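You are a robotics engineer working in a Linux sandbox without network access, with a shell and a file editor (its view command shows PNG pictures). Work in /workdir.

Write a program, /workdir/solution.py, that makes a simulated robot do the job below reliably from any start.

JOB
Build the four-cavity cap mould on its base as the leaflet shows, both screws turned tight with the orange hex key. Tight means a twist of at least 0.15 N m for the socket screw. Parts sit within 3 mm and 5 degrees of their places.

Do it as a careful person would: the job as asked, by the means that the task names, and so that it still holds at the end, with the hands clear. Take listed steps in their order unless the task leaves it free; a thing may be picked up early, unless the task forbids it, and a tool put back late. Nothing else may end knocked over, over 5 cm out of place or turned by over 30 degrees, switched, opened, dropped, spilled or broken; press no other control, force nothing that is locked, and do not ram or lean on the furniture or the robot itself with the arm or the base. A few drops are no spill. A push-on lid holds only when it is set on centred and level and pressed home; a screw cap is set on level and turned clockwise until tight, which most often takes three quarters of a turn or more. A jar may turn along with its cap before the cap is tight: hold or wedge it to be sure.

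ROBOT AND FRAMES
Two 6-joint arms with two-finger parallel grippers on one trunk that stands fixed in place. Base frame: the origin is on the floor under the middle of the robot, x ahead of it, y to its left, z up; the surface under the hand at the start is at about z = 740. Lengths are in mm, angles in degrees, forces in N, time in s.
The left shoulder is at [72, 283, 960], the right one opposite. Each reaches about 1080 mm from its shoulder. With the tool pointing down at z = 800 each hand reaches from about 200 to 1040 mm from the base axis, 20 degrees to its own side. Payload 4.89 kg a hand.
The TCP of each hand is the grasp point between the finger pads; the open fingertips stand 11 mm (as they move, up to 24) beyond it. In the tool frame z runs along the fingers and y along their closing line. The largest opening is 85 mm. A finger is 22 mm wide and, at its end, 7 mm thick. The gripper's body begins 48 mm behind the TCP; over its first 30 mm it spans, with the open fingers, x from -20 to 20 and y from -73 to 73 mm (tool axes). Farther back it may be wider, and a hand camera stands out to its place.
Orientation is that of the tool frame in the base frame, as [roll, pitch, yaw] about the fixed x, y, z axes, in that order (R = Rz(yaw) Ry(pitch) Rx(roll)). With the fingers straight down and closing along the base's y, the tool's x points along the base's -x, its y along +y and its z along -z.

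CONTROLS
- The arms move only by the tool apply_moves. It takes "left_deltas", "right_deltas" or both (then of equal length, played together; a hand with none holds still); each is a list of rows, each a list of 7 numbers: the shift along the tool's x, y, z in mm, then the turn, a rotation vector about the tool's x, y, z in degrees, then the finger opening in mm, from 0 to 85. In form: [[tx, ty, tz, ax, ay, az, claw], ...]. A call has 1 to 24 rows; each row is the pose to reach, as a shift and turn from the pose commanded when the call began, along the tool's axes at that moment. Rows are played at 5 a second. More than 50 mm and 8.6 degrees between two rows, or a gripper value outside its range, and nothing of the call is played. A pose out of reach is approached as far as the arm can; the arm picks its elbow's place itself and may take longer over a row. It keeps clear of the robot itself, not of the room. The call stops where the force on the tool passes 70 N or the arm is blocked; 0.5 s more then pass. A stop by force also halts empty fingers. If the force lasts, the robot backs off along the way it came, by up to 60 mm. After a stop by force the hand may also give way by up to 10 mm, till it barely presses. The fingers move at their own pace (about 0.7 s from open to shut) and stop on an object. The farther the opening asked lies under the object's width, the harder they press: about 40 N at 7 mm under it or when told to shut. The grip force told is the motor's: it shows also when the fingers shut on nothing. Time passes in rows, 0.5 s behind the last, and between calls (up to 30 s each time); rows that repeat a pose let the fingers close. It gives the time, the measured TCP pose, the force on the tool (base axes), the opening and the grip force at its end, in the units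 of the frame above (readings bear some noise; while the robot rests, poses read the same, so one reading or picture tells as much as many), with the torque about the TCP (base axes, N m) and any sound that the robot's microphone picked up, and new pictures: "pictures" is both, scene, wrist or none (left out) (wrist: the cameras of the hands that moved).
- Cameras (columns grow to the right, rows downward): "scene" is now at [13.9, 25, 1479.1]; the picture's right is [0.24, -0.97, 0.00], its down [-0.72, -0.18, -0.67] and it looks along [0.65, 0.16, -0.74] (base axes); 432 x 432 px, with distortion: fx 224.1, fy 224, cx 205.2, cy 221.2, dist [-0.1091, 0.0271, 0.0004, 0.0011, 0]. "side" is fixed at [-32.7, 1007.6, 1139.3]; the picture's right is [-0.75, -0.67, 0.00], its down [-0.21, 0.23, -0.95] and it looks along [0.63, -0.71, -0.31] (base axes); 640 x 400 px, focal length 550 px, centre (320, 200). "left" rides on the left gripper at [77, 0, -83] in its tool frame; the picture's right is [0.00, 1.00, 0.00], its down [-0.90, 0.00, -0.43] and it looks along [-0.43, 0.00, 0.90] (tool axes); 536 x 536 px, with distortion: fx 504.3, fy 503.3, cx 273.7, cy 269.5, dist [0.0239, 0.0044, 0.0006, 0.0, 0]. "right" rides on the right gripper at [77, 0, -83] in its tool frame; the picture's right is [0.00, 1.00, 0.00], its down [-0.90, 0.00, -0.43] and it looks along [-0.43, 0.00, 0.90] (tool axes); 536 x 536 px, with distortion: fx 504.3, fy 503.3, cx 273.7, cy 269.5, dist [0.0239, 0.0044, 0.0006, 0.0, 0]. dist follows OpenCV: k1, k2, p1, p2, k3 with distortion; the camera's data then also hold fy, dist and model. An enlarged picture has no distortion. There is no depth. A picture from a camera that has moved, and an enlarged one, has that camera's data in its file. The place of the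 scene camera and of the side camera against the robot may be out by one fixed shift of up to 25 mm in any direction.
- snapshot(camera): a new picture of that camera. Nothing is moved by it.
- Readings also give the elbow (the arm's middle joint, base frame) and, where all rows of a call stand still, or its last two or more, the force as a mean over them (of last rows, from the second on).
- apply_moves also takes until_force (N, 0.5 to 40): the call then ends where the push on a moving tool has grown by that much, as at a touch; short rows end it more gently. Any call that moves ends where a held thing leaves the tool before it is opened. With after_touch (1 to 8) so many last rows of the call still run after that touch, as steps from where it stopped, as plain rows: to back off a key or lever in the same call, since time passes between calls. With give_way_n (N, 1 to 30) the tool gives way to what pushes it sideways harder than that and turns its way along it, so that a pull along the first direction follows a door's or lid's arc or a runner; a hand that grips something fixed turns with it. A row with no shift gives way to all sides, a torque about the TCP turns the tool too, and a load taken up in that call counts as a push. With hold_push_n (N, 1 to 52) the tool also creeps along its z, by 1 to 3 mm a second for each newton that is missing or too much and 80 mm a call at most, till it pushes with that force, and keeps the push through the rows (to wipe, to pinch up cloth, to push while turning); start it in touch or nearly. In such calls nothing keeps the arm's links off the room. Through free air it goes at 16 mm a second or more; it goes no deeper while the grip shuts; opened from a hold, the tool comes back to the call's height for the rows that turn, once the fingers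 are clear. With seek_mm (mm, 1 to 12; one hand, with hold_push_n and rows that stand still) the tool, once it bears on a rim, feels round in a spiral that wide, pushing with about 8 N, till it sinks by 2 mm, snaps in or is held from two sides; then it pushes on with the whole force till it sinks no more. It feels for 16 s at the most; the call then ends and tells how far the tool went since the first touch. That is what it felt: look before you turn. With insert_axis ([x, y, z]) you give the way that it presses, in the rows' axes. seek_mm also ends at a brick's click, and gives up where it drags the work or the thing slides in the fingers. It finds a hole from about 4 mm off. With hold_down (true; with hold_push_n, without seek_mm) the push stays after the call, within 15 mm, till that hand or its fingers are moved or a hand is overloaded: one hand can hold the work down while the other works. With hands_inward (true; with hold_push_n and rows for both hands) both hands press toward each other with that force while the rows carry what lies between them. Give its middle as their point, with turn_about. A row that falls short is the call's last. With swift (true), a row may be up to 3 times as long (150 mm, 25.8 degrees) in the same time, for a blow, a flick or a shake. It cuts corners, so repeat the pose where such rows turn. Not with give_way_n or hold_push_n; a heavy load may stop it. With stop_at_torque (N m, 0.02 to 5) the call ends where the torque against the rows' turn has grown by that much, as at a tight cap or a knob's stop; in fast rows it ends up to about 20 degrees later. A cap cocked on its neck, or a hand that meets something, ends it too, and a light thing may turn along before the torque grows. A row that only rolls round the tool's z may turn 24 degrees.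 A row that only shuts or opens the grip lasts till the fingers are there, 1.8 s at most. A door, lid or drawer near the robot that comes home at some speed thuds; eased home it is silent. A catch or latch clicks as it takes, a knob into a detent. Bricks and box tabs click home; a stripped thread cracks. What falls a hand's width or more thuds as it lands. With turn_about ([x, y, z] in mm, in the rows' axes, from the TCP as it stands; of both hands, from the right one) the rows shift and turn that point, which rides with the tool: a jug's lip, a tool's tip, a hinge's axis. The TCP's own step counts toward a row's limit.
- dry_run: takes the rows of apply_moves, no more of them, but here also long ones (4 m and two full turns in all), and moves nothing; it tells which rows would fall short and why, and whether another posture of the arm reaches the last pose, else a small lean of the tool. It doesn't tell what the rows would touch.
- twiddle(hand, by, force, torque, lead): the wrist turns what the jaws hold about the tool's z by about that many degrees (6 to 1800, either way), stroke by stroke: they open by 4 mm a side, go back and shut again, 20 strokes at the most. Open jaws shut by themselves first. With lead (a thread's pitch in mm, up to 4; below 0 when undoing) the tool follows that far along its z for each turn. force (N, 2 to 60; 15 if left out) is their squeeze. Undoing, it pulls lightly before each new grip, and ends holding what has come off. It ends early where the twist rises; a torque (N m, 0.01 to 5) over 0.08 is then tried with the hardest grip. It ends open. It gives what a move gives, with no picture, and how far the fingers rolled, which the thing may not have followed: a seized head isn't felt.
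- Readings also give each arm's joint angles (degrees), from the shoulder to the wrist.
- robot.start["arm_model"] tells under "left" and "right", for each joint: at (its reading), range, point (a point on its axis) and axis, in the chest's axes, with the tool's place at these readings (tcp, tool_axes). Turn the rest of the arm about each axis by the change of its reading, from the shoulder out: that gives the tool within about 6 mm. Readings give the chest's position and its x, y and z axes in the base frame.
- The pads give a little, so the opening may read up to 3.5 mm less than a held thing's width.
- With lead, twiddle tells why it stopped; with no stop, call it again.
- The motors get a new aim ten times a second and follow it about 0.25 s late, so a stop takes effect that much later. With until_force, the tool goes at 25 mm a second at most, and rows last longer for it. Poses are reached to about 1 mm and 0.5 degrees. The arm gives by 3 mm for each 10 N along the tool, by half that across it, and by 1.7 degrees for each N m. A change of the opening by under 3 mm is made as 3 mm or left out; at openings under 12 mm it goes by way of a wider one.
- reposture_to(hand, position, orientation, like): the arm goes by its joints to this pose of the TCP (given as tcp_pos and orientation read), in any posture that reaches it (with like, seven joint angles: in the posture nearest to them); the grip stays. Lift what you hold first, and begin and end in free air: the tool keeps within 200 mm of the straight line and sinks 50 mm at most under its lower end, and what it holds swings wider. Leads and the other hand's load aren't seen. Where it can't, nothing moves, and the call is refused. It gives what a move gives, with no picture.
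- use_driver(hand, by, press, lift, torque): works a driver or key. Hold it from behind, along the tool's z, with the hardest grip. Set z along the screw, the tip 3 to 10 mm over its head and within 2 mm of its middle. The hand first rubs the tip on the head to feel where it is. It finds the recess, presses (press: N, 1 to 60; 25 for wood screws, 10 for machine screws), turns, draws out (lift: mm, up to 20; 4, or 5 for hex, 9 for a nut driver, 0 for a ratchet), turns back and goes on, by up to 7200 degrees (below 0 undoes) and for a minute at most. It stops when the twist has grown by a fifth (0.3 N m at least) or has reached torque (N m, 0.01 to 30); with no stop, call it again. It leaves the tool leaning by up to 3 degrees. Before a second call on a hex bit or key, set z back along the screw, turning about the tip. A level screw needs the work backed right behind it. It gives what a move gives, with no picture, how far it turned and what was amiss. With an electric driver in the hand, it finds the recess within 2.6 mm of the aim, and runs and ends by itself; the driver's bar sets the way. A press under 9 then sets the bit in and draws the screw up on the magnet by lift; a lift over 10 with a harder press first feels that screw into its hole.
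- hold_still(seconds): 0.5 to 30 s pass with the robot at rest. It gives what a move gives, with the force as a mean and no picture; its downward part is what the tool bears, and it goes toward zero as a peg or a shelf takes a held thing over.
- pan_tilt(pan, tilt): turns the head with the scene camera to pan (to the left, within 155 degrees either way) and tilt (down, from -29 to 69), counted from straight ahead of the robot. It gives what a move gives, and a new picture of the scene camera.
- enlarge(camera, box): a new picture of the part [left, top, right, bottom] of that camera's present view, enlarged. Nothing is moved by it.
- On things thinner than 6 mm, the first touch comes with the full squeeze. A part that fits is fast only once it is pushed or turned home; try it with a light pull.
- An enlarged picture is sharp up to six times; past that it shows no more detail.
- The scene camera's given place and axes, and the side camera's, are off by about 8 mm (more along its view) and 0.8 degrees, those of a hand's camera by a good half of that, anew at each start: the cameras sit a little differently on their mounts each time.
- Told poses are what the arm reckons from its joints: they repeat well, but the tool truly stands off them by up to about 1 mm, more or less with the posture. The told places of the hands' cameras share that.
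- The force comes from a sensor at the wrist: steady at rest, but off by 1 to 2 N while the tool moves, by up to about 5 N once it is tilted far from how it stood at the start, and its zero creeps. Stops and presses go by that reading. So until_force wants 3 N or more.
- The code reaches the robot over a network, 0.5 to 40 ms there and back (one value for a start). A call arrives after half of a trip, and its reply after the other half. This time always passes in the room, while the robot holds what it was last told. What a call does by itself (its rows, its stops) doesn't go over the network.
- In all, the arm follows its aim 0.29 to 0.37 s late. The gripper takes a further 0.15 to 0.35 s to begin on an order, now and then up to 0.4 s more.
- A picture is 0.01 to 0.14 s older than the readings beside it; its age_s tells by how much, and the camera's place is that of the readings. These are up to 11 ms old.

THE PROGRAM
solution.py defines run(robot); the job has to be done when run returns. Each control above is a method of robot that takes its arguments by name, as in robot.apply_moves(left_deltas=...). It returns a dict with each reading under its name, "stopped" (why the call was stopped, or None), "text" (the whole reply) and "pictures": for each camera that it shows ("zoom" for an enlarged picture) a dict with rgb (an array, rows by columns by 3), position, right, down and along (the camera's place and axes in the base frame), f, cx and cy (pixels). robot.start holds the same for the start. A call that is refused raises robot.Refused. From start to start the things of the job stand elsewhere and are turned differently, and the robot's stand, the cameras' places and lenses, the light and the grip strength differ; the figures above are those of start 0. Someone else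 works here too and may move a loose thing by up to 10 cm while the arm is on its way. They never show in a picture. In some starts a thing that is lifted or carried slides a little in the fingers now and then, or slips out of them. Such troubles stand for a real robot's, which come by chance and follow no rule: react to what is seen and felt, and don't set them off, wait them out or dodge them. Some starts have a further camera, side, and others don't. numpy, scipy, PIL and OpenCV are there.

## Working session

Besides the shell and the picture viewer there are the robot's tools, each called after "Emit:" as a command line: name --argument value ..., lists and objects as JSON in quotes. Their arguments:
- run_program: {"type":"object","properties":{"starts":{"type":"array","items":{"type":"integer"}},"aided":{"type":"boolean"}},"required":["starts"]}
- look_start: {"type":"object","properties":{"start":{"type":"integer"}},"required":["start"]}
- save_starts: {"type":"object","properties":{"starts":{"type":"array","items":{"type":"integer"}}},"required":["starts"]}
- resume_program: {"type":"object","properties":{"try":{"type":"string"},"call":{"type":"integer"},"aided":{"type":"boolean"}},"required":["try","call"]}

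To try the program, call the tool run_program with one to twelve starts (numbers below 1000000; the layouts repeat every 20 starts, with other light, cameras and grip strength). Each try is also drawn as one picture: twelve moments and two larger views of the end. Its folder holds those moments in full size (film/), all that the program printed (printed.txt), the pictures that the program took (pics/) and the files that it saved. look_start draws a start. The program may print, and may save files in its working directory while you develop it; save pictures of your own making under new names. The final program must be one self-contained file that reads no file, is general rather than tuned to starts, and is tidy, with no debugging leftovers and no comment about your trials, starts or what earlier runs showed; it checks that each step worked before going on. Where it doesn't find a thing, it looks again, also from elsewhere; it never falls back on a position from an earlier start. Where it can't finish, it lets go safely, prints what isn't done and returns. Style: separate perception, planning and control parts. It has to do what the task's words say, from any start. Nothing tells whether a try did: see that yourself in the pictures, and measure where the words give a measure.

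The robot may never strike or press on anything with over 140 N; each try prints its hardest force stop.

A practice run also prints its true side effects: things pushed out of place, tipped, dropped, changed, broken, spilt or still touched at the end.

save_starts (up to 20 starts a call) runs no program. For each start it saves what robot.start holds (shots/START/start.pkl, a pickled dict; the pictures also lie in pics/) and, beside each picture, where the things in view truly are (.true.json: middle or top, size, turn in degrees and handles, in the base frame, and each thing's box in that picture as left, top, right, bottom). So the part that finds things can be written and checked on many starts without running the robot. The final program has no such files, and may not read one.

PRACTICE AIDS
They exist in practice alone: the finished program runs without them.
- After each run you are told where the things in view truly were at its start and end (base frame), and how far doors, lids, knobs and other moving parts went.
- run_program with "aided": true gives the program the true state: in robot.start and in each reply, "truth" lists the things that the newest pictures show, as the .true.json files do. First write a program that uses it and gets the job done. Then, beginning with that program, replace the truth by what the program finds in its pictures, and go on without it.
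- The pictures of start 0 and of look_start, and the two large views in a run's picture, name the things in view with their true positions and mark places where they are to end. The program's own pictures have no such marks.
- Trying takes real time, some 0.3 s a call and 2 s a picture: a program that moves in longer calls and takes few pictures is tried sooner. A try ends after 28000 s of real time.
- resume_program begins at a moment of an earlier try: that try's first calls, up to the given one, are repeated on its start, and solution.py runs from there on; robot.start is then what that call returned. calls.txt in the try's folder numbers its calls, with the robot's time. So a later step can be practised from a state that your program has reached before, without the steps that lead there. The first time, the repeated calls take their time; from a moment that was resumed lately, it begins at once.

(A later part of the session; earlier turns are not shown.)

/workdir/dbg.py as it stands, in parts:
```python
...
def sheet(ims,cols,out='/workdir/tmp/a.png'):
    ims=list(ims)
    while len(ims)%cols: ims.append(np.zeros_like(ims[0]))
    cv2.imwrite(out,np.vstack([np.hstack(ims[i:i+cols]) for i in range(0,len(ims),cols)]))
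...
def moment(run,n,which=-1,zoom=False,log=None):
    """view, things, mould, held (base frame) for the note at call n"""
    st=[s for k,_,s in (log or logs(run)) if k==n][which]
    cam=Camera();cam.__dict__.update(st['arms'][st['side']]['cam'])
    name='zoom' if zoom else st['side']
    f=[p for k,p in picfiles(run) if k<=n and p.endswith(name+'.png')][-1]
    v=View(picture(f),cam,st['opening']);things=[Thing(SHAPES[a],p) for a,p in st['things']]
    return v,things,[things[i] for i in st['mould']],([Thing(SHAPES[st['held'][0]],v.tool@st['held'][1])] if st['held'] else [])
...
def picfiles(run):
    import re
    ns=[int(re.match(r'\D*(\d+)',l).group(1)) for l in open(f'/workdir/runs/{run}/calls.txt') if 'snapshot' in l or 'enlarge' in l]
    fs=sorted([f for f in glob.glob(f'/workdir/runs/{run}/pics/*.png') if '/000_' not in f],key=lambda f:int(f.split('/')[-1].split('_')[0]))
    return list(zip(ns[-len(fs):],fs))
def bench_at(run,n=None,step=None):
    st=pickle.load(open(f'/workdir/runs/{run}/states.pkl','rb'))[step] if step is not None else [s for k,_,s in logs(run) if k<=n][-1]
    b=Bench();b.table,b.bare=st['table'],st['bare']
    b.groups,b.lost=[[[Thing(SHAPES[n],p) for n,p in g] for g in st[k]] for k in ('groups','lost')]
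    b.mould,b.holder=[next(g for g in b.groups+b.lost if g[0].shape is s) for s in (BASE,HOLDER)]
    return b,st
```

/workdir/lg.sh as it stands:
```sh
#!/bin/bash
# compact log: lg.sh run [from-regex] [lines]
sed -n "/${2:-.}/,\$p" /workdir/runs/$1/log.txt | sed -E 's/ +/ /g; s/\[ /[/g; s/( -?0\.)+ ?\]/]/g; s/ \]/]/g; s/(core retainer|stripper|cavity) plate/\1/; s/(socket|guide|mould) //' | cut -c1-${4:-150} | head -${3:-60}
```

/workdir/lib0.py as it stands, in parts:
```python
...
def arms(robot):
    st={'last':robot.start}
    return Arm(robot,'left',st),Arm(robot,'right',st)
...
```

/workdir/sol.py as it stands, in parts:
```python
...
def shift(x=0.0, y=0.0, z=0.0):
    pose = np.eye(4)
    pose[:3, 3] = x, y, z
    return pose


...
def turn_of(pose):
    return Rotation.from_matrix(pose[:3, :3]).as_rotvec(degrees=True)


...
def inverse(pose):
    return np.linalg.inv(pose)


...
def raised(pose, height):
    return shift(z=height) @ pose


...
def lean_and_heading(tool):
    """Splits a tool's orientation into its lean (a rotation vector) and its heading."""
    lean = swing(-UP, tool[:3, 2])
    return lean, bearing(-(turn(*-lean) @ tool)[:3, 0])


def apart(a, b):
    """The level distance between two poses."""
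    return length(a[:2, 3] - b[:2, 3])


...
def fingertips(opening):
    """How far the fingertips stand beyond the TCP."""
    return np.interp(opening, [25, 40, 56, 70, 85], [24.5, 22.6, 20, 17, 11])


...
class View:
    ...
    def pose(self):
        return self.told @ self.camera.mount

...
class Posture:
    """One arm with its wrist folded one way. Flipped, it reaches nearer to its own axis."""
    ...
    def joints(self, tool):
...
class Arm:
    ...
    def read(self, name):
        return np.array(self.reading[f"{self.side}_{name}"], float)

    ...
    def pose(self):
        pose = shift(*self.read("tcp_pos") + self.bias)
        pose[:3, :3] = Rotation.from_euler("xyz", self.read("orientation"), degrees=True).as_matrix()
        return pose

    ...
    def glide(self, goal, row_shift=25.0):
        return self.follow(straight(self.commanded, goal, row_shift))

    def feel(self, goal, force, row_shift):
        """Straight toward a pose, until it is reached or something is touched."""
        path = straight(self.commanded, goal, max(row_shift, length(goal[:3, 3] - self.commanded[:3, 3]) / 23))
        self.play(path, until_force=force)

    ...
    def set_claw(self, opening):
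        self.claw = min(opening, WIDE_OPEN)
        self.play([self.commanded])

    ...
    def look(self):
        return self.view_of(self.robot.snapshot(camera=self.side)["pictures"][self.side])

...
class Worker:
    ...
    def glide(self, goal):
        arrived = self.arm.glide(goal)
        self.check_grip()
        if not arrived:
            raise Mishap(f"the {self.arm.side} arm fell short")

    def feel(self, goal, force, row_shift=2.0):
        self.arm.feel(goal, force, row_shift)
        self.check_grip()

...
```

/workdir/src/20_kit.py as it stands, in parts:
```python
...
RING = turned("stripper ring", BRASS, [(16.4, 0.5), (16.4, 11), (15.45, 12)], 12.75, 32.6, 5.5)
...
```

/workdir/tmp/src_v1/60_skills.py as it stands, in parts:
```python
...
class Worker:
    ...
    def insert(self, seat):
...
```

```bash
cd /workdir && ./lg.sh 027_start40 '^#11' 75 170
```

```text
#11 fit the pillar call 284 t 642.0 left
 286 refit holder 0.79/551 [0.2 -0.18 0. 0. 0. 0.01]
 286 own 0.90/256 [0.19 -0.19 0. 0. 0. 0.03]
 286 trim pillar 0.68/75 [1.15 0.05 0. 0.02 -0.6]
 288 refit holder 0.77/456 [-0.02 -0.18 0. 0. 0. -0.05]
 288 own 0.88/184 [0.03 -0.2 0. 0. 0. -0.01]
 288 trim pillar 0.63/75 [-0.67 -0.01 -0.01 -0.01 0.38]
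 294 hold pillar 0.70/103 [-0.04 0.16 0.04 0.55 -0.34] 0.72/103 [-1.45 0.15 1.74 0.56 0.25]
 294 refit base 0.83/343 [-0.19 0.04 0. 0. 0. -0.03]
 294 own 0.97/83 [-0.59 0.11 0. 0. 0. -0.02]
 294 trim core retainer 0.88/94 [1.07 -0.22 0. 0. 0. 0.11]
 296 free [0.1 0. -1.1]
 297 touch 31.65 [0.6 -0.3 0.2] [1.1 0.42]
 298 touch -0.05 [-0.6 0.5 6.4] [0.4 -0.18]
 301 trim pillar 0.68/73 [0.38 0.13]
#12 fit the pillar call 301 t 669.3 left
 303 refit holder 0.78/395 [0. -0.03 0. 0. 0. -0.09]
 303 own 0.86/260 [-0.01 0.02 0. 0. 0. -0.06]
 303 trim pillar 0.65/75 [0.63 0.35 0. 0.31 -0.35]
 305 refit holder 0.80/289 [-0.26 0.11 0. 0. 0. 0.06]
 305 own 0.84/214 [-0.21 0.08 0. 0. 0. 0.03]
 305 trim pillar 0.68/75 [-0.35 0.12 0. 0.1 0.19]
 311 hold pillar 0.75/103 [0.42 0.06 0.08 -0.27 -0.74] 0.76/103 [-0.33 0.06 1.03 -0.25 -0.46]
 311 refit base 0.82/340 [-0.18 0.13 0. 0. 0. -0.09]
 311 own 0.96/83 [-0.55 -0.08 0. 0. 0. 0.01]
 311 trim core retainer 0.84/90 [0.98 0.45 0. 0. 0. -0.11]
 313 free [0.3 0. -0.7]
 314 touch -0.08 [-0.5 0.3 0.6] [-0.16 0.31]
 317 trim pillar 0.70/73 [0.15 0.48]
#13 fit the stripper call 317 t 696.2 left
 319 refit stripper 0.86/389 [-0.27 0.21 0. 0. 0. 0.15]
 321 refit stripper 0.83/262 [0.21 -0.02 0. 0. 0. -0.04]
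 326 hold stripper 0.78/232 [-0.3 0.16 0.23 -0.16 0.09 -0.14] 0.78/232 [-0.3 0.15 0.37 -0.19 0.03 -0.15]
 326 refit base 0.68/475 [-0.18 0.1 0. 0. 0. 0.03]
 326 own 0.72/38 [-0.1 -0.1 0. 0. 0. -0.15]
 326 trim core retainer 0.70/107 [-0.44 -0.62 0. 0. 0. 0.07]
 328 free [0.4 0. -4.]
 329 touch 36.48 [0. -0.8 -4.7] [0.58 -0.27]
 330 touch 35.38 [0.1 -1. -3.1] [0.58 -0.07]
 331 touch 34.88 [0. -1. -4.] [0.48 -0.27]
 332 hold stripper 0.80/232 [0.21 -0.07 0.36 -0.08 -3.99 0.04] 0.81/226 [0.19 -0.07 0.37 -0.02 -4.22 0.03]
 333 seek 28.08 [-1.66 -3.62]
 334 hold stripper 0.80/226 [0. -0.01 -0.05 -0.01 -1.21 -0.02] 0.80/226 [0. 0. -0.16 -0.01 -1.37 -0.03]
 335 seek 27.23 [-2.24 -2.93]
 336 hold stripper 0.81/224 [0.26 0. -0.11 -0.06 -0.86 0.13] 0.81/224 [0.27 0.01 -0.21 -0.07 -0.97 0.13]
 337 seek 26.64 [-0.75 -2.78]
the stripper stopped 26.6 mm from its level; trying again
#13 fit the stripper call 338 t 750.3 left
 340 hold stripper 0.82/222 [0.92 0.04 -0.26 -0.14 -0.58 -0.42] 0.82/222 [0.96 0.05 -0.43 -0.16 -0.68 -0.42]
 340 refit base 0.69/486 [0.13 -0.05 0.01 0. 0. -0.04]
 340 own 0.67/29 [0.44 -0.17 0.05 0.01 0. -0.06]
 340 trim core retainer 0.68/111 [0.22 -0.12 0.02 0. 0. -0.03]
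 342 free [-0.1 -0.1 -3.8]
 343 touch 4.03 [0.5 -0.2 -3.] [-0.48 0.41]
 344 touch 4.03 [0.3 0. -2.1] [-0.58 0.21]
 345 hold stripper 0.80/195 [0.07 -0.05 0.04 0.23 -1.45 0.01] 0.80/195 [0.07 -0.04 0.02 0.25 -1.51]
 346 seek -0.72 [-1.31 -0.21]
 349 trim stripper 0.85/307 [0.41 1.32 0.06 0.02 0. -0.18]
#14 fit the stripper ring call 349 t 770.3 left
 351 refit stripper ring 0.91/167 [-0.88 0.48]
 353 refit stripper ring 0.91/167 [0.25 0.09]
 359 hold stripper ring 0.88/167 [-0.19 0.05 -0.03 0.14 -0.29] 0.88/167 [-0.21 0.05 -0.02 0.14 -0.38]
 359 refit base 0.74/639 [0.21 0.01 0. 0. 0. -0.02]
 359 own 0.92/74 [0.]
 359 trim stripper 0.80/241 [0.13 -0.01 0. 0. 0. -0.03]
 361 free [0.6 0.2 0.1]
 362 touch 0.02 [0.1 0.1 -0.2] [0.52 0.08]
 365 trim stripper ring 0.83/109 [-0.31 -0.38]
#15 fit the stripper ring call 365 t 798.5 left
 367 refit stripper ring 0.91/166 [-0.97 0.51]
 369 refit stripper ring 0.91/166 [0.16 -0.04]
 375 hold stripper ring 0.88/167 [0.17 0.04 -0.02 0.11 -0.52] 0.87/167 [0.17 0.04 -0.02 0.13 -0.62]
 375 refit base 0.84/689 [0.05 0. 0. 0. 0. 0.03]
 375 own 0.96/77 [0.1 0.02 0. 0. 0. -0.01]
 375 trim stripper 0.79/231 [-0.29 -0.06 0. 0. 0. 0.02]
```

View /workdir/runs/027_start40/film.png

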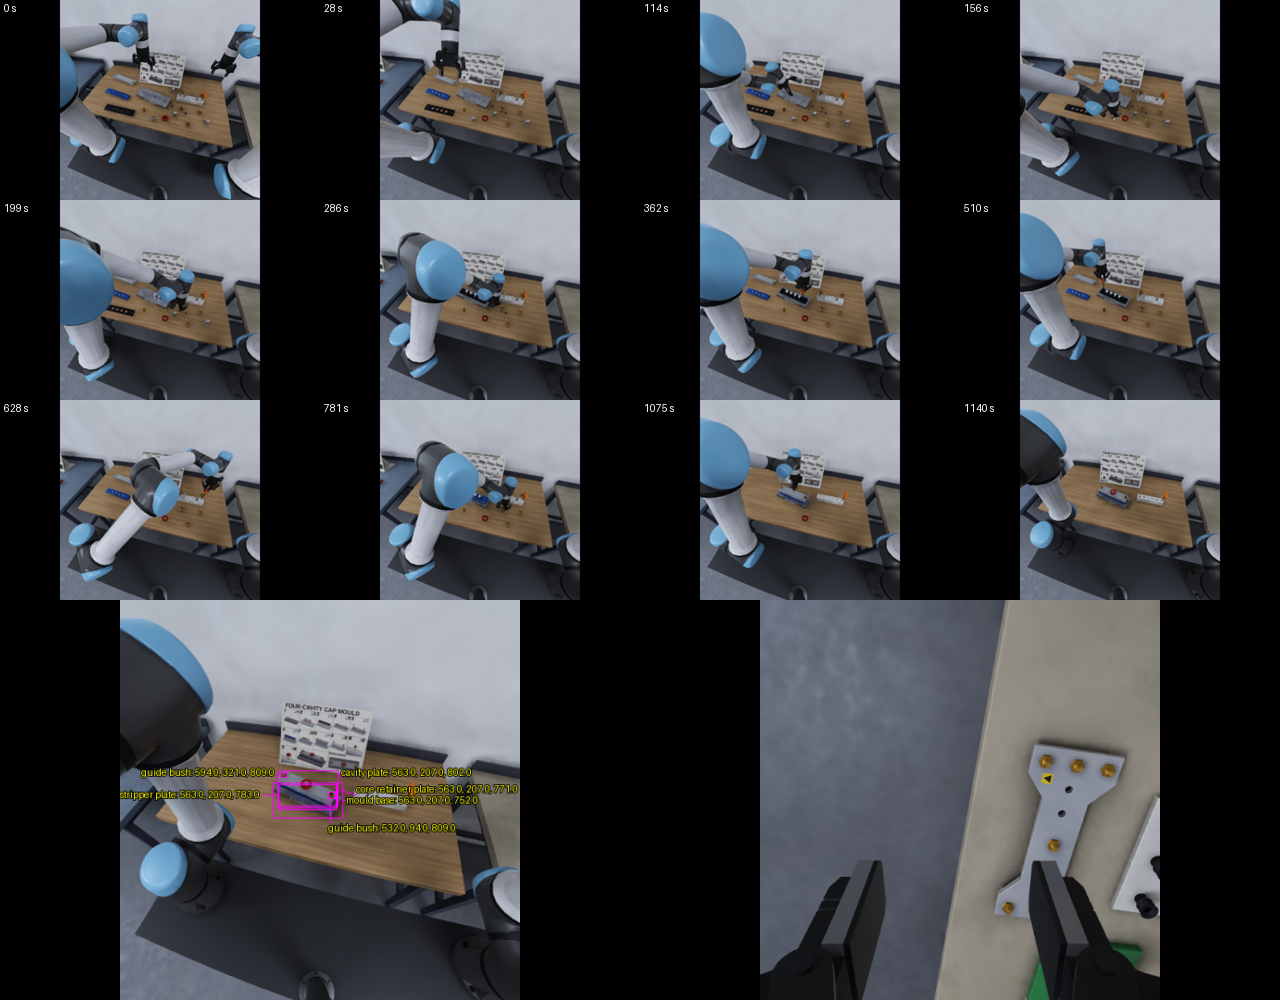

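```bash
cd /workdir && grep -n -B7 -A4 "slipped out\|fell short" runs/027_start40/log.txt | sed -E 's/ +/ /g' | cut -c1-330; echo ======; ./lg.sh 027_start44 '^#17' 40 330
```

```text
216- 377 free [ 0.2 0.2 -0.1]
217- 378 touch 0.03 [0.3 0.1 0.4] [ 0.56 -0.29]
218- 381 trim stripper ring 0.84/109 [-0.13 -0.47 0. 0. 0. 0. ]
219-#16 fit the stripper ring call 381 t 827.6 left
220- 383 refit stripper ring 0.90/167 [-0.81 0.55 0. 0. 0. 0. ]
221- 385 refit stripper ring 0.89/166 [0.06 0.1 0. 0. 0. 0. ]
222- ! 389 left joints allow a turn about the tool's z of: [190.0, -150.0] | stopped in row 5 (left hand): the held thing left the tool; the commanded pose is now the measured one
223:the left arm fell short; trying again
224-#16 fit the stripper ring call 389 t 843.4 left
225:the stripper ring slipped out of the fingers; trying again
226- 395 update ['stripper ring']
227- 415 update []
228-#16 fit the stripper ring call 415 t 887.9 left
229- 417 refit stripper ring 0.90/167 [-1.07 0.2 0. 0. 0. 0. ]
--
293- 516 free [ 0.3 -0.1 -0.3]
294- 517 touch 0.02 [ 0.3 -0.2 0.1] [-0.26 -0.18]
295- 520 trim sprue bush 0.55/126 [-0.26 -0.47 0. 0. 0. 0. ]
296-#22 fit the locating ring call 520 t 1084.5 left
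297- 522 refit locating ring 0.92/205 [0.45 0.16 0. 0. 0. 0. ]
298- 524 refit locating ring 0.91/205 [-0.05 -0.16 0. 0. 0. 0. ]
299- ! 528 left joints allow a turn about the tool's z of: [210.0, -130.0] | stopped in row 9 (left hand): the held thing left the tool; the commanded pose is now the measured one
300:the locating ring slipped out of the fingers; trying again
301- 533 update []
302-#22 fit the locating ring call 533 t 1108.1 left
303- 535 refit locating ring 0.89/206 [-0.22 0.05 0. 0. 0. 0. ]
304- 537 refit locating ring 0.88/206 [ 0.26 -0.04 0. 0. 0. 0. ]
======
#17 fit the stripper ring call 423 t 877.5 left
 427 refit stripper ring 0.90/166 [-0.23 0.1 -0.05]
 429 refit stripper ring 0.87/166 [0.36 0.02 0.08]
 ! 431 right joints allow a turn about the tool's z of: [180.0, -160.0] | stopped in row 1 (right hand): the held thing left the tool; the commanded pose is now the measured one
the fingers did not close on the stripper ring; trying again
 437 update []
#17 fit the stripper ring call 437 t 910.4 right
 ! 442 right hand out of reach, approached as far as the arm can: row 1 (row 1: the arm would meet the robot's body; short by 6.0 mm and 5.0 degrees) | right joints allow a turn about the tool's z of: [0.0, -20.0]
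the right arm fell short; trying again
 ! 443 right hand out of reach, approached as far as the arm can: row 1 (row 1: the arm would meet the robot's body; short by 16.0 mm and 6.0 degrees) | right joints allow a turn about the tool's z of: [0.0, -20.0]
 ! 444 right hand out of reach, approached as far as the arm can: row 1 (row 1: the arm would meet the robot's body; short by 36.0 mm and 0.0 degrees) | right joints allow a turn about the tool's z of: [0.0, -20.0]
#17 fit the stripper ring call 444 t 931.6 right
 ! 445 right hand out of reach, approached as far as the arm can: row 1 (row 1: the arm would meet the robot's body; short by 8.0 mm and 7.0 degrees) | right joints allow a turn about the tool's z of: [0.0, -20.0]
the right arm fell short; trying again
 ! 446 right hand out of reach, approached as far as the arm can: row 1 (row 1: the arm would meet the robot's body; short by 16.0 mm and 6.0 degrees) | right joints allow a turn about the tool's z of: [0.0, -20.0]
 ! 447 right hand out of reach, approached as far as the arm can: row 1 (row 1: the arm would meet the robot's body; short by 36.0 mm and 0.0 degrees) | right joints allow a turn about the tool's z of: [0.0, -20.0]
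#17 fit the stripper ring call 447 t 936.6 right
 ! 448 right hand out of reach, approached as far as the arm can: row 1 (row 1: the arm would meet the robot's body; short by 8.0 mm and 7.0 degrees) | right joints allow a turn about the tool's z of: [0.0, -20.0]
the right arm fell short; trying again
 ! 449 right hand out of reach, approached as far as the arm can: row 1 (row 1: the arm would meet the robot's body; short by 16.0 mm and 6.0 degrees) | right joints allow a turn about the tool's z of: [0.0, -20.0]
 ! 450 right hand out of reach, approached as far as the arm can: row 1 (row 1: the arm would meet the robot's body; short by 36.0 mm and 0.0 degrees) | right joints allow a turn about the tool's z of: [0.0, -20.0]
#17 fit the stripper ring call 450 t 941.8 right
 ! 451 right hand out of reach, approached as far as the arm can: row 1 (row 1: the arm would meet the robot's body; short by 8.0 mm and 7.0 degrees) | right joints allow a turn about the tool's z of: [0.0, -20.0]
the right arm fell short; trying again
 ! 452 right hand out of reach, approached as far as the arm can: row 1 (row 1: the arm would meet the robot's body; short by 16.0 mm and 6.0 degrees) | right joints allow a turn about the tool's z of: [0.0, -20.0]
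 ! 453 right hand out of reach, approached as far as the arm can: row 1 (row 1: the arm would meet the robot's body; short by 36.0 mm and 0.0 degrees) | right joints allow a turn about the tool's z of: [0.0, -20.0]
#17 fit the stripper ring call 453 t 946.7 right
 ! 454 right hand out of reach, approached as far as the arm can: row 1 (row 1: the arm would meet the robot's body; short by 8.0 mm and 7.0 degrees) | right joints allow a turn about the tool's z of: [0.0, -20.0]
the right arm fell short; trying again
 ! 455 right hand out of reach, approached as far as the arm can: row 1 (row 1: the arm would meet the robot's body; short by 16.0 mm and 6.0 degrees) | right joints allow a turn about the tool's z of: [0.0, -20.0]
 ! 456 right hand out of reach, approached as far as the arm can: row 1 (row 1: the arm would meet the robot's body; short by 36.0 mm and 0.0 degrees) | right joints allow a turn about the tool's z of: [0.0, -20.0]
#17 fit the stripper ring call 456 t 952.0 right
 ! 457 right hand out of reach, approached as far as the arm can: row 1 (row 1: the arm would meet the robot's body; short by 8.0 mm and 7.0 degrees) | right joints allow a turn about the tool's z of: [0.0, -20.0]
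the right arm fell short; trying again
 ! 458 right hand out of reach, approached as far as the arm can: row 1 (row 1: the arm would meet the robot's body; short by 16.0 mm and 6.0 degrees) | right joints allow a turn about the tool's z of: [0.0, -20.0]
 ! 459 right hand out of reach, approached as far as the arm can: row 1 (row 1: the arm would meet the robot's body; short by 36.0 mm and 0.0 degrees) | right joints allow a turn about the tool's z of: [0.0, -20.0]
#17 fit the stripper ring call 459 t 956.8 right
 ! 460 right hand out of reach, approached as far as the arm can: row 1 (row 1: the arm would meet the robot's body; short by 8.0 mm and 7.0 degrees) | right joints allow a turn about the tool's z of: [0.0, -20.0]
Stopped: the right arm fell short. Not done: fit the stripper ring, fit the cavity, fit the bush, fit the guide bush, fit the sprue bush, fit the locating ring
 ! 461 right hand out of reach, approached as far as the arm can: row 1 (row 1: the arm would meet the robot's body; short by 39.0 mm and 0.0 degrees) | right joints allow a turn about the tool's z of: [0.0, -20.0]
```

```bash
cd /workdir && for r in 40 43 44 45; do echo == $r; awk '/^#/{s=$1} / touch | seek /{ if ($2!="key") printf "%s %s %s; ", s, $2=="seek"?"S":"", $3}' runs/027_start$r/log.txt; echo; grep -c stroke runs/027_start$r/log.txt; grep ^table runs/027_start$r/log.txt | sed -E 's/ +/ /g; s/array//g'; done
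```

```text
== 40
#1  0.22; #2  0.01; #3  0.42; #4  -0.01; #5  -0.54; #6  -0.39; #7  0.29; #10  0.10; #11  31.65; #11  -0.05; #12  -0.08; #13  36.48; #13  35.38; #13  34.88; #13 S 28.08; #13 S 27.23; #13 S 26.64; #13  4.03; #13  4.03; #13 S -0.72; #14  0.02; #15  0.03; #16  -0.09; #17  2.05; #17  1.55; #17 S -1.87; #18  0.18; #19  -0.27; #20  -0.16; #21  0.02; #22  0.16; 
12
table 740.373704084761 [([ 3.14, -0.14, -10.31, 0.27, -0.19, 0.15]), ([ 0.99, -2.33, 0.55, 0.23, 0.52, -0.26])] [([0.4 , 0.5 , 0.25]), ([-0.83, 0.56, -1.09])] []
== 43
#1  0.32; #2  0.67; #3  0.69; #4  0.38; #5  -0.38; #6  -0.37; #7  -0.33; #10  -0.20; #11  -0.08; #12  -0.18; #13  -0.15; #14  -0.04; #15  0.25; #16  -0.07; #17  -0.19; #18  7.79; #18  7.59; #18 S -0.01; #19  -0.05; #20  -0.01; #21  -0.10; #22  0.15; 
10
table 739.8019892650765 [([-2.59, 3.18, -2.34, -0.29, 0.2 , -0.25]), ([-1.43, -5.03, -0.22, -0.16, -0.08, 0.09])] [([ 0.58, -0.25, 0.09]), ([ 0.5 , 0.63, -0.76])] []
== 44
#1  0.32; #2  1.27; #2  1.17; #3  0.13; #4  0.21; #5  5.41; #5  5.41; #5  -0.81; #6  -0.31; #7  0.32; #10  0.10; #11  -0.14; #12  -0.30; #13  34.58; #13  31.78; #13  -0.12; #14  -0.00; #15  -0.02; #16  -0.04; 
11
table 740.3137006679268 [([-5.09, -2.97, 17.31, 0.47, -0.13, -0.28]), ([ 0.48, -1.54, -5.57, 0.2 , 0.76, -0.12])] [([ 0.12, -0.75, 0.15]), ([ 1.12, -0.4 , -1.07])] []
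== 45
#1  0.68; #2  0.45; #3  0.46; #4  0.58; #5  -0.40; #6  0.27; #7  -0.05; #10  0.20; #11  0.26; #12  0.14; #13  -0.05; #14  3.02; #14  0.12; #15  0.03; #16  0.20; #17  -0.30; #18  0.22; #19  0.11; #20  0.01; #21  0.20; #22  -0.03; 
10
table 740.0278697848947 [([-1.79, -2.28, 3.01, 0.07, -0.12, 0.15]), ([ 3.56, 2.35, 1.76, -0.08, 0.05, -0.18])] [([ 0.35, -0.49, 0.08]), ([ 0.9 , 0.23, -0.93])] []
```

```bash
cd /workdir && cat > holds.py <<'EOF'
import sys,re,numpy as np
for run in sys.argv[1:]:
    step=''
    for l in open(f'/workdir/runs/{run}/log.txt'):
        if l.startswith('#'): step=l.split(' call')[0]
        if ' hold ' in l or ' tip ' in l:
            m=re.findall(r'([\d.]+)/(\d+) \[([^\]]*)\]',l)
            if len(m)==2:
                a,b=m; c=b if float(b[0])>float(a[0])+.08 else a
                v=np.array(c[2].split(),float)
                if np.abs(v[:3]).max()>1.5 or np.abs(v[3:]).max()>2 or float(c[0])<.5: print(run,step,l.split()[0],l.split()[1],c[0],c[1],v)
EOF
python3 holds.py 027_start40 027_start43 027_start44 027_start45; ./lg.sh 027_start44 '^#5' 24 200; grep -n -B3 -A14 "slipped out" runs/027_start44/log.txt | sed -E 's/ +/ /g' | cut -c1-200; sed -n 386,390p runs/027_start40/calls.txt; sed -n 525,529p runs/027_start40/calls.txt; sed -n 429,433p runs/027_start44/calls.txt
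```

```text
027_start40 #13 fit the stripper plate 332 hold 0.80 232 [ 0.21 -0.07  0.36 -0.08 -3.99  0.04]
027_start44 #5 fit the core retainer plate 144 hold 0.76 68 [-2.12 -0.05  6.36  0.09  0.35 -0.12]
027_start44 #5 fit the core retainer plate 147 hold 0.80 175 [ 1.96  0.03 -0.23 -0.05 -0.2  -0.02]
027_start44 #9 tighten a screw 253 tip 0.85 48 [-1.6   0.39  0.    0.    0.    0.  ]
027_start44 #9 tighten a screw 265 tip 0.74 48 [-3.34 -0.12  0.    0.    0.    0.  ]
#5 fit the core retainer call 111 t 240.8 left
 116 refit core retainer 0.85/309 [0.17 -0.07 0. 0. 0. 0.1]
 118 refit core retainer 0.83/181 [-0.08 0.02 0. 0. 0. -0.05]
 123 hold core retainer 0.87/156 [-0.19 0.07 0.35 -0.02 -0.13 -0.18] 0.87/156 [-0.21 0.08 0.46 -0.06 -0.04 -0.19]
 132 refit core retainer 0.84/310 [0.93 0.28 0. 0. 0. -0.21]
 134 refit core retainer 0.85/181 [0.24 0.01 0. 0. 0. -0.02]
 139 hold core retainer 0.81/155 [0.06 0.12 0.49 0.08 -0.07 0.04] 0.81/155 [0.02 0.11 0.65 0.07 0.06 0.06]
 139 refit base 0.51/205 [-0.07 0.48 0. 0. 0. 0.03]
 139 own 0.63/34 [0.08 -0.14 0. 0. 0. -0.14]
 141 free [-0.1 0. -3.3]
 142 touch 5.41 [-0.7 -0.4 -1.4] [0.39 -0.32]
 143 touch 5.41 [-1. -0.6 -1.5] [0.39 -0.32]
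 144 hold core retainer 0.43/65 [-0.07 1.58 0.17 -0.25 0.24 -0.1] 0.76/68 [-2.12 -0.05 6.36 0.09 0.35 -0.12]
the core retainer has slid in the fingers; trying again
#5 fit the core retainer call 145 t 318.2 left
 147 hold core retainer 0.80/175 [1.96 0.03 -0.23 -0.05 -0.2 -0.02] 0.80/175 [2.09 0.02 -0.38 -0.03 -0.25 -0.02]
 147 refit base 0.50/276 [0.21 0.29 0. 0. 0. 0.16]
 147 own 0.65/49 [-0.47 -0.33 0. 0. 0. 0.05]
 149 free [-0.6 -0.1 -3.4]
 150 touch -0.81 [-0.4 -0.5 -2.4] [0.18 -0.24]
 153 trim core retainer 0.81/148 [-0.09 -0.05 0. 0. 0. -0.01]
#6 fit the screw call 153 t 331.7 left
 155 refit screw 0.73/97 [0.52 -1.04]
 157 refit screw 0.76/99 [-0.31 0.24]
201- 380 refit stripper ring 0.86/166 [ 0.27 -0.88 0. 0. 0. 0. ]
202- 382 refit stripper ring 0.87/166 [0.1 0.07 0. 0. 0. 0. ]
203- ! 386 left joints allow a turn about the tool's z of: [150.0, -190.0] | stopped in row 4 (left hand): the held thing left the tool; the commanded pose is now the measured one
204:the stripper ring slipped out of the fingers; trying again
205- 391 update []
206-#15 fit the stripper ring call 391 t 824.1 left
207- 393 refit stripper ring 0.86/166 [0.19 0.03 0. 0. 0. 0. ]
208- 395 refit stripper ring 0.88/166 [ 0.12 -0.24 0. 0. 0. 0. ]
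209- 401 hold stripper ring 0.82/167 [ 0.3 0.03 0.03 0.11 -0.23 0. ] 0.82/167 [ 0.23 0.04 0.11 0.13 -0.34 0. ]
210- 401 refit mould base 0.75/544 [-0.06 0.26 0. 0. 0. -0.02]
211- 401 own 0.96/72 [-0.14 0.19 0. 0. 0. 0.01]
212- 401 trim stripper plate 0.80/175 [ 0.07 0.09 0. 0. 0. -0.03]
213- 403 free [ 0. -0.5 0.9]
214- 404 touch -0.02 [-0.8 0. 1.4] [-0. -0.05]
215- 407 trim stripper ring 0.83/106 [-0.07 -0.08 0. 0. 0. 0. ]
216-#16 fit the stripper ring call 407 t 849.1 left
217- 409 refit stripper ring 0.84/166 [-0.08 -0.49 0. 0. 0. 0. ]
218- 411 refit stripper ring 0.85/166 [-0.17 -0.12 0. 0. 0. 0. ]
386 838.3 s apply_moves
387 840.4 s apply_moves
388 841.7 s apply_moves
389 843.4 s apply_moves
390 847.0 s apply_moves
525 1093.9 s apply_moves
526 1095.8 s apply_moves
527 1097.1 s apply_moves
528 1099.6 s apply_moves
529 1101.5 s apply_moves
429 892.0 s snapshot
430 893.6 s apply_moves
431 895.4 s apply_moves
432 901.0 s apply_moves
433 904.5 s apply_moves
```

```bash
cd /workdir && cat > tmp/t.py <<'EOF'
import sys; sys.path.insert(0,'/workdir')
from dbg import *
run='027_start44'
ims=[]
for k,p in picfiles(run):
    if 380<=k<=393 or 425<=k<=437:
        im=cv2.resize(cv2.imread(p),(400,400)); cv2.putText(im,str(k),(3,14),0,.5,(0,255,255)); ims.append(im)
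sheet(ims,5)
EOF
python3 tmp/t.py; ls runs/027_start44/film; sed -n 383,387p runs/027_start44/calls.txt; cat runs/027_start44/printed.txt | tail -5 | cut -c1-300; ls runs/027_start44
```

```text
00_0s.png
01_24s.png
02_84s.png
03_157s.png
04_199s.png
05_248s.png
06_306s.png
07_381s.png
08_477s.png
09_657s.png
10_814s.png
11_961s.png
383 809.6 s apply_moves
384 811.7 s apply_moves
385 812.9 s apply_moves
386 814.4 s apply_moves
387 817.7 s apply_moves
the right arm fell short; trying again
the right arm fell short; trying again
the right arm fell short; trying again
the right arm fell short; trying again
Stopped: the right arm fell short. Not done: fit the stripper ring, fit the cavity plate, fit the guide bush, fit the guide bush, fit the sprue bush, fit the locating ring | seeks 0 | real 1833 s
calls.txt
film
film.png
log.pkl
log.txt
pics
printed.txt
solution.py
states.pkl
```

View /workdir/tmp/a.png

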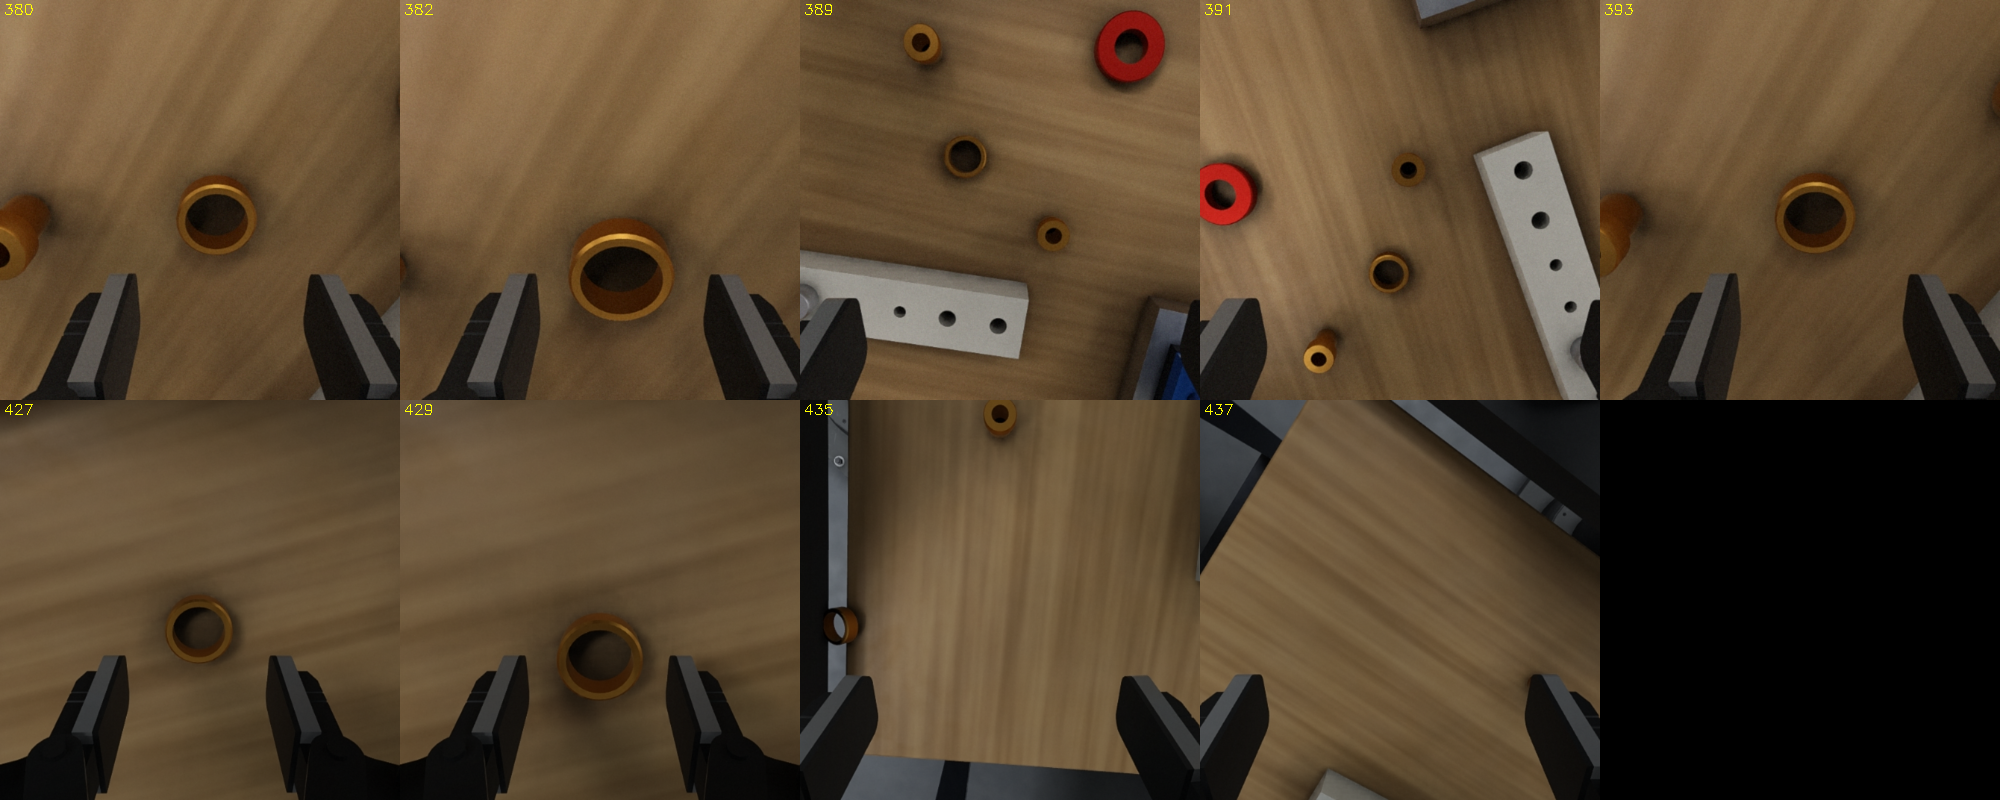

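```bash
cd /workdir && cat > tmp/t.py <<'EOF'
import sys; sys.path.insert(0,'/workdir')
from dbg import *
run='027_start44'
v,things,mould,held=moment(run,429)
print(v.tool, lean_and_heading(v.tool), Posture('right').joints(v.tool))
r=min([t for t in things if t.shape is RING],key=lambda t:apart(t.pose,v.tool)); print(r.pose[:3,3])
b,st=bench_at(run,437)
print([(t.pose[:3,3],t.tilt) for t in b.things if t.shape is RING])
EOF
python3 tmp/t.py
cat > tmp/s1.py <<'EOF'
a=w.arms['right']; w.arm=a
print(a.pose, a.opening, a.read('force'))
a.look()
a.set_claw(0)
print(a.reading['text'])
a.look()
EOF
echo '{"resume":"027_start44","step":17,"call":430,"script":"s1.py"}' > cfg.json
```

```text
[[  -0.94    0.26   -0.2   314.36]
 [   0.25    0.97    0.05 -392.03]
 [   0.21   -0.     -0.98  783.07]
 [   0.      0.      0.      1.  ]] (array([ 3.09, 11.53, -0.  ]), np.float64(-15.059071588690776)) [-23.4   -1.76   0.   153.26 139.69  91.73  -8.16]
[ 309.64 -389.93  740.31]
[(array([511.68,  64.36, 785.31]), np.float64(9.501772701395816e-08)), (array([511.13, 106.2 , 785.31]), np.float64(9.657497223122915e-08)), (array([510.31, 148.45, 785.31]), np.float64(9.33846513859916e-09)), (array([ 182.55, -420.27,  740.31]), np.float64(0.0))]
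```

Emit:
resume_program --try "027_start44" --call 430

```text
start 44: the program ran to its end; ended at 900 s after 6 calls; force stops 0; side effects: none; picture: runs/028_start44/film.png
truly, at the start (base frame, mm): mould base middle [510.0, 128.0, 752.0], turned -89.0 degrees; core retainer plate middle [306.0, 473.0, 746.0], turned -93.0 degrees; stripper plate middle [414.0, 448.0, 746.0], turned -84.0 degrees; cavity plate middle [555.0, 490.0, 753.0], turned 97.0 degrees; core middle [335.0, 105.0, 764.0], turned 37.0 degrees; stripper ring middle [427.0, -374.0, 746.0], turned -99.0 degrees; core middle [403.0, 25.0, 764.0], turned 160.0 degrees; stripper ring middle [374.0, -202.0, 746.0], turned -146.0 degrees; core middle [238.0, 102.0, 764.0], turned -8.0 degrees; stripper ring middle [586.0, -179.0, 746.0], turned -12.0 degrees; core middle [289.0, -14.0, 764.0], turned -178.0 degrees; stripper ring middle [309.0, -389.0, 746.0], turned -170.0 degrees; guide pillar middle [497.0, -145.0, 783.0], turned -86.0 degrees; guide bush middle [417.0, -120.0, 756.0], turned 116.0 degrees; guide pillar middle [500.0, -185.0, 783.0], turned -86.0 degrees; guide bush middle [305.0, -244.0, 756.0], turned -1.0 degrees
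truly, at the end (base frame, mm): mould base middle [510.0, 128.0, 752.0], turned -89.0 degrees; core retainer plate middle [510.0, 128.0, 771.0], turned 91.0 degrees; stripper plate middle [511.0, 128.0, 783.0], turned -89.0 degrees; cavity plate middle [555.0, 490.0, 753.0], turned 97.0 degrees; core middle [511.0, 107.0, 783.0], turned -27.0 degrees; stripper ring middle [510.0, 149.0, 791.0], turned -83.0 degrees; core middle [511.0, 65.0, 783.0], turned 102.0 degrees; stripper ring middle [511.0, 107.0, 791.0], turned -157.0 degrees; core middle [510.0, 191.0, 783.0], turned -53.0 degrees; stripper ring middle [512.0, 65.0, 791.0], turned -86.0 degrees; core middle [510.0, 149.0, 783.0], turned -73.0 degrees; stripper ring middle [301.0, -402.0, 746.0], turned -115.0 degrees; guide pillar middle [512.0, 11.0, 784.0], turned -133.0 degrees; guide bush middle [417.0, -120.0, 756.0], turned 116.0 degrees; guide pillar middle [509.0, 245.0, 784.0], turned -89.0 degrees; guide bush middle [305.0, -244.0, 756.0], turned -1.0 degrees
4, -0.3, 1.0]
left_mean force: [0.06, -0.41, 0.65]
left_wrist_torque: [0.05, -0.08, -0.01]
left_grip_width: 48.8
left_gripper_force: 0.1
left_joint angles: [-81.6, -15.0, 0.0, 113.6, 98.6, 90.0, 0.1]
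left_elbow: [50.9, 310.1, 1370.0]
right_tcp_pos: [313.5, -391.9, 776.0]
right_orientation: [180.0, -12.0, 165.1]
right_force: [-0.3, -0.4, 2.0]
right_mean force: [-0.05, -0.21, 7.04]
right_wrist_torque: [-0.01, 0.02, 0.0]
right_grip_width: 0.0
right_gripper_force: 22.1
right_joint angles: [-23.4, 0.0, 0.0, 153.8, 141.9, 91.8, -8.3]
right_elbow: [63.0, -414.0, 1385.1]
right joints allow a turn about the tool's z of: [180.0, -160.0]
chest position: [-0.1, 0.2, 960.0]
chest axes: [[1.0, 0.0001, 0.0], [-0.0001, 1.0, -0.0001], [0.0, 0.0001, 1.0]]
head pan, tilt: [11.3, 61.4]
stopped in row 1 (right hand): the held thing left the tool; the commanded pose is now the measured one
The mould is built. | seeks 0 | real 12 s
```

```bash
cd /workdir && cat > tmp/s1.py <<'EOF'
a=w.arm
print(a.side, a.pose[:3,3], a.opening)
z=a.pose[2,3]
a.feel(raised(a.commanded,-12),4,1.0)
print('tips touch table at', a.pose[2,3]-w.bench.table, 'model', fingertips(a.opening), a.opening)
a.glide(raised(a.commanded,z-4.3-a.pose[2,3]))
a.set_claw(0)
print(a.opening, a.read('force'), a.read('gripper_force'), a.pose[2,3]-w.bench.table)
a.look()
a.glide(raised(a.commanded,45))
print(a.opening)
a.look()
# tracking errors after short moves, by the pose told with a picture
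for d in [(0,0,60),(20,0,0),(-20,0,0),(0,0,-30),(0,20,0),(0,-20,0),(0,0,-10),(0,0,0),(0,0,0),(1,0,0),(0,1,0),(0,0,20)]:
    goal=shift(*d)@a.commanded
    a.glide(goal)
    print(d,(a.pose-goal)[:3,3].round(2), turn_of(inverse(goal)@a.pose).round(2), a.opening)
a.look()
EOF
echo '{"resume":"027_start44","step":15,"call":383,"script":"s1.py"}' > cfg.json
```

```text
(no output)
```

Emit:
resume_program --try "027_start44" --call 383

```text
start 44: the program ran to its end; ended at 838 s after 23 calls; force stops 0; side effects: none; picture: runs/029_start44/film.png
truly, at the start (base frame, mm): mould base middle [510.0, 128.0, 752.0], turned -89.0 degrees; core retainer plate middle [306.0, 473.0, 746.0], turned -93.0 degrees; stripper plate middle [414.0, 448.0, 746.0], turned -84.0 degrees; cavity plate middle [555.0, 490.0, 753.0], turned 97.0 degrees; core middle [335.0, 105.0, 764.0], turned 37.0 degrees; stripper ring middle [427.0, -374.0, 746.0], turned -99.0 degrees; core middle [403.0, 25.0, 764.0], turned 160.0 degrees; stripper ring middle [374.0, -202.0, 746.0], turned -146.0 degrees; core middle [238.0, 102.0, 764.0], turned -8.0 degrees; stripper ring middle [586.0, -179.0, 746.0], turned -12.0 degrees; core middle [289.0, -14.0, 764.0], turned -178.0 degrees; stripper ring middle [309.0, -389.0, 746.0], turned -170.0 degrees; guide pillar middle [497.0, -145.0, 783.0], turned -86.0 degrees; guide bush middle [417.0, -120.0, 756.0], turned 116.0 degrees; guide pillar middle [500.0, -185.0, 783.0], turned -86.0 degrees; guide bush middle [305.0, -244.0, 756.0], turned -1.0 degrees
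truly, at the end (base frame, mm): mould base middle [510.0, 128.0, 752.0], turned -89.0 degrees; core retainer plate middle [510.0, 128.0, 771.0], turned 91.0 degrees; stripper plate middle [511.0, 128.0, 783.0], turned -89.0 degrees; cavity plate middle [555.0, 490.0, 753.0], turned 97.0 degrees; core middle [511.0, 107.0, 783.0], turned -27.0 degrees; stripper ring middle [427.0, -374.0, 746.0], turned -99.0 degrees; core middle [511.0, 65.0, 783.0], turned 102.0 degrees; stripper ring middle [375.0, -205.0, 746.0], turned -124.0 degrees; core middle [510.0, 191.0, 783.0], turned -53.0 degrees; stripper ring middle [512.0, 65.0, 791.0], turned -86.0 degrees; core middle [510.0, 149.0, 783.0], turned -73.0 degrees; stripper ring middle [309.0, -389.0, 746.0], turned -170.0 degrees; guide pillar middle [512.0, 11.0, 784.0], turned -133.0 degrees; guide bush middle [417.0, -120.0, 756.0], turned 116.0 degrees; guide pillar middle [509.0, 245.0, 784.0], turned -89.0 degrees; guide bush middle [305.0, -244.0, 756.0], turned -1.0 degrees
left [ 374.28 -202.64  769.4 ] 48.8
tips touch table at 21.48768899537572 model 21.17 48.8
32.8 [-0.3 -0.3  1.1] 28.9 24.587688995375743
32.8
(0, 0, 60) [-0.15  0.1   0.53] [ 0.  -0.3  0. ] 0.0
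(20, 0, 0) [-0.8  0.5  0. ] [-0.   0.2 -0. ] 0.0
(-20, 0, 0) [0.5  0.15 0.1 ] [-0. -0. -0.] 0.0
(0, 0, -30) [ 0.23 -0.   -0.23] [-0. -0. -0.] 0.0
(0, 20, 0) [-0.32 -0.6  -0.07] [-0. -0. -0.] 0.0
(0, -20, 0) [-0.26  0.32  0.14] [ 0.   0.1 -0. ] 0.0
(0, 0, -10) [-0.02  0.07 -0.08] [ 0.    0.08 -0.  ] 0.0
(0, 0, 0) [0.09 0.06 0.13] [ 0.   -0.03  0.  ] 0.0
(0, 0, 0) [0.08 0.05 0.11] [-0.   -0.02  0.  ] 0.0
(1, 0, 0) [-0.03  0.24 -0.1 ] [-0.   -0.02  0.  ] 0.0
(0, 1, 0) [-0.03 -0.89  0.01] [-0.   -0.02  0.  ] 0.0
(0, 0, 20) [-0.13  0.02  0.11] [-0.   -0.02  0.  ] 0.0
The mould is built. | seeks 0 | real 37 s
```

```bash
cd /workdir && cat runs/029_start44/log.txt | cut -c1-250
```

```text
#15 script call 385 t 809.6 left
left [ 374.28 -202.64  769.4 ] 48.8
tips touch table at 21.48768899537572 model 21.17 48.8
32.8 [-0.3 -0.3  1.1] 28.9 24.587688995375743
32.8
   ! 392 left joints allow a turn about the tool's z of: [160.0, -180.0] | stopped in row 4 (left hand): the held thing left the tool; the commanded pose is now the measured one
(0, 0, 60) [-0.15  0.1   0.53] [ 0.  -0.3  0. ] 0.0
(20, 0, 0) [-0.8  0.5  0. ] [-0.   0.2 -0. ] 0.0
(-20, 0, 0) [0.5  0.15 0.1 ] [-0. -0. -0.] 0.0
(0, 0, -30) [ 0.23 -0.   -0.23] [-0. -0. -0.] 0.0
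(0, 20, 0) [-0.32 -0.6  -0.07] [-0. -0. -0.] 0.0
(0, -20, 0) [-0.26  0.32  0.14] [ 0.   0.1 -0. ] 0.0
(0, 0, -10) [-0.02  0.07 -0.08] [ 0.    0.08 -0.  ] 0.0
(0, 0, 0) [0.09 0.06 0.13] [ 0.   -0.03  0.  ] 0.0
(0, 0, 0) [0.08 0.05 0.11] [-0.   -0.02  0.  ] 0.0
(1, 0, 0) [-0.03  0.24 -0.1 ] [-0.   -0.02  0.  ] 0.0
(0, 1, 0) [-0.03 -0.89  0.01] [-0.   -0.02  0.  ] 0.0
(0, 0, 20) [-0.13  0.02  0.11] [-0.   -0.02  0.  ] 0.0
The mould is built.
```

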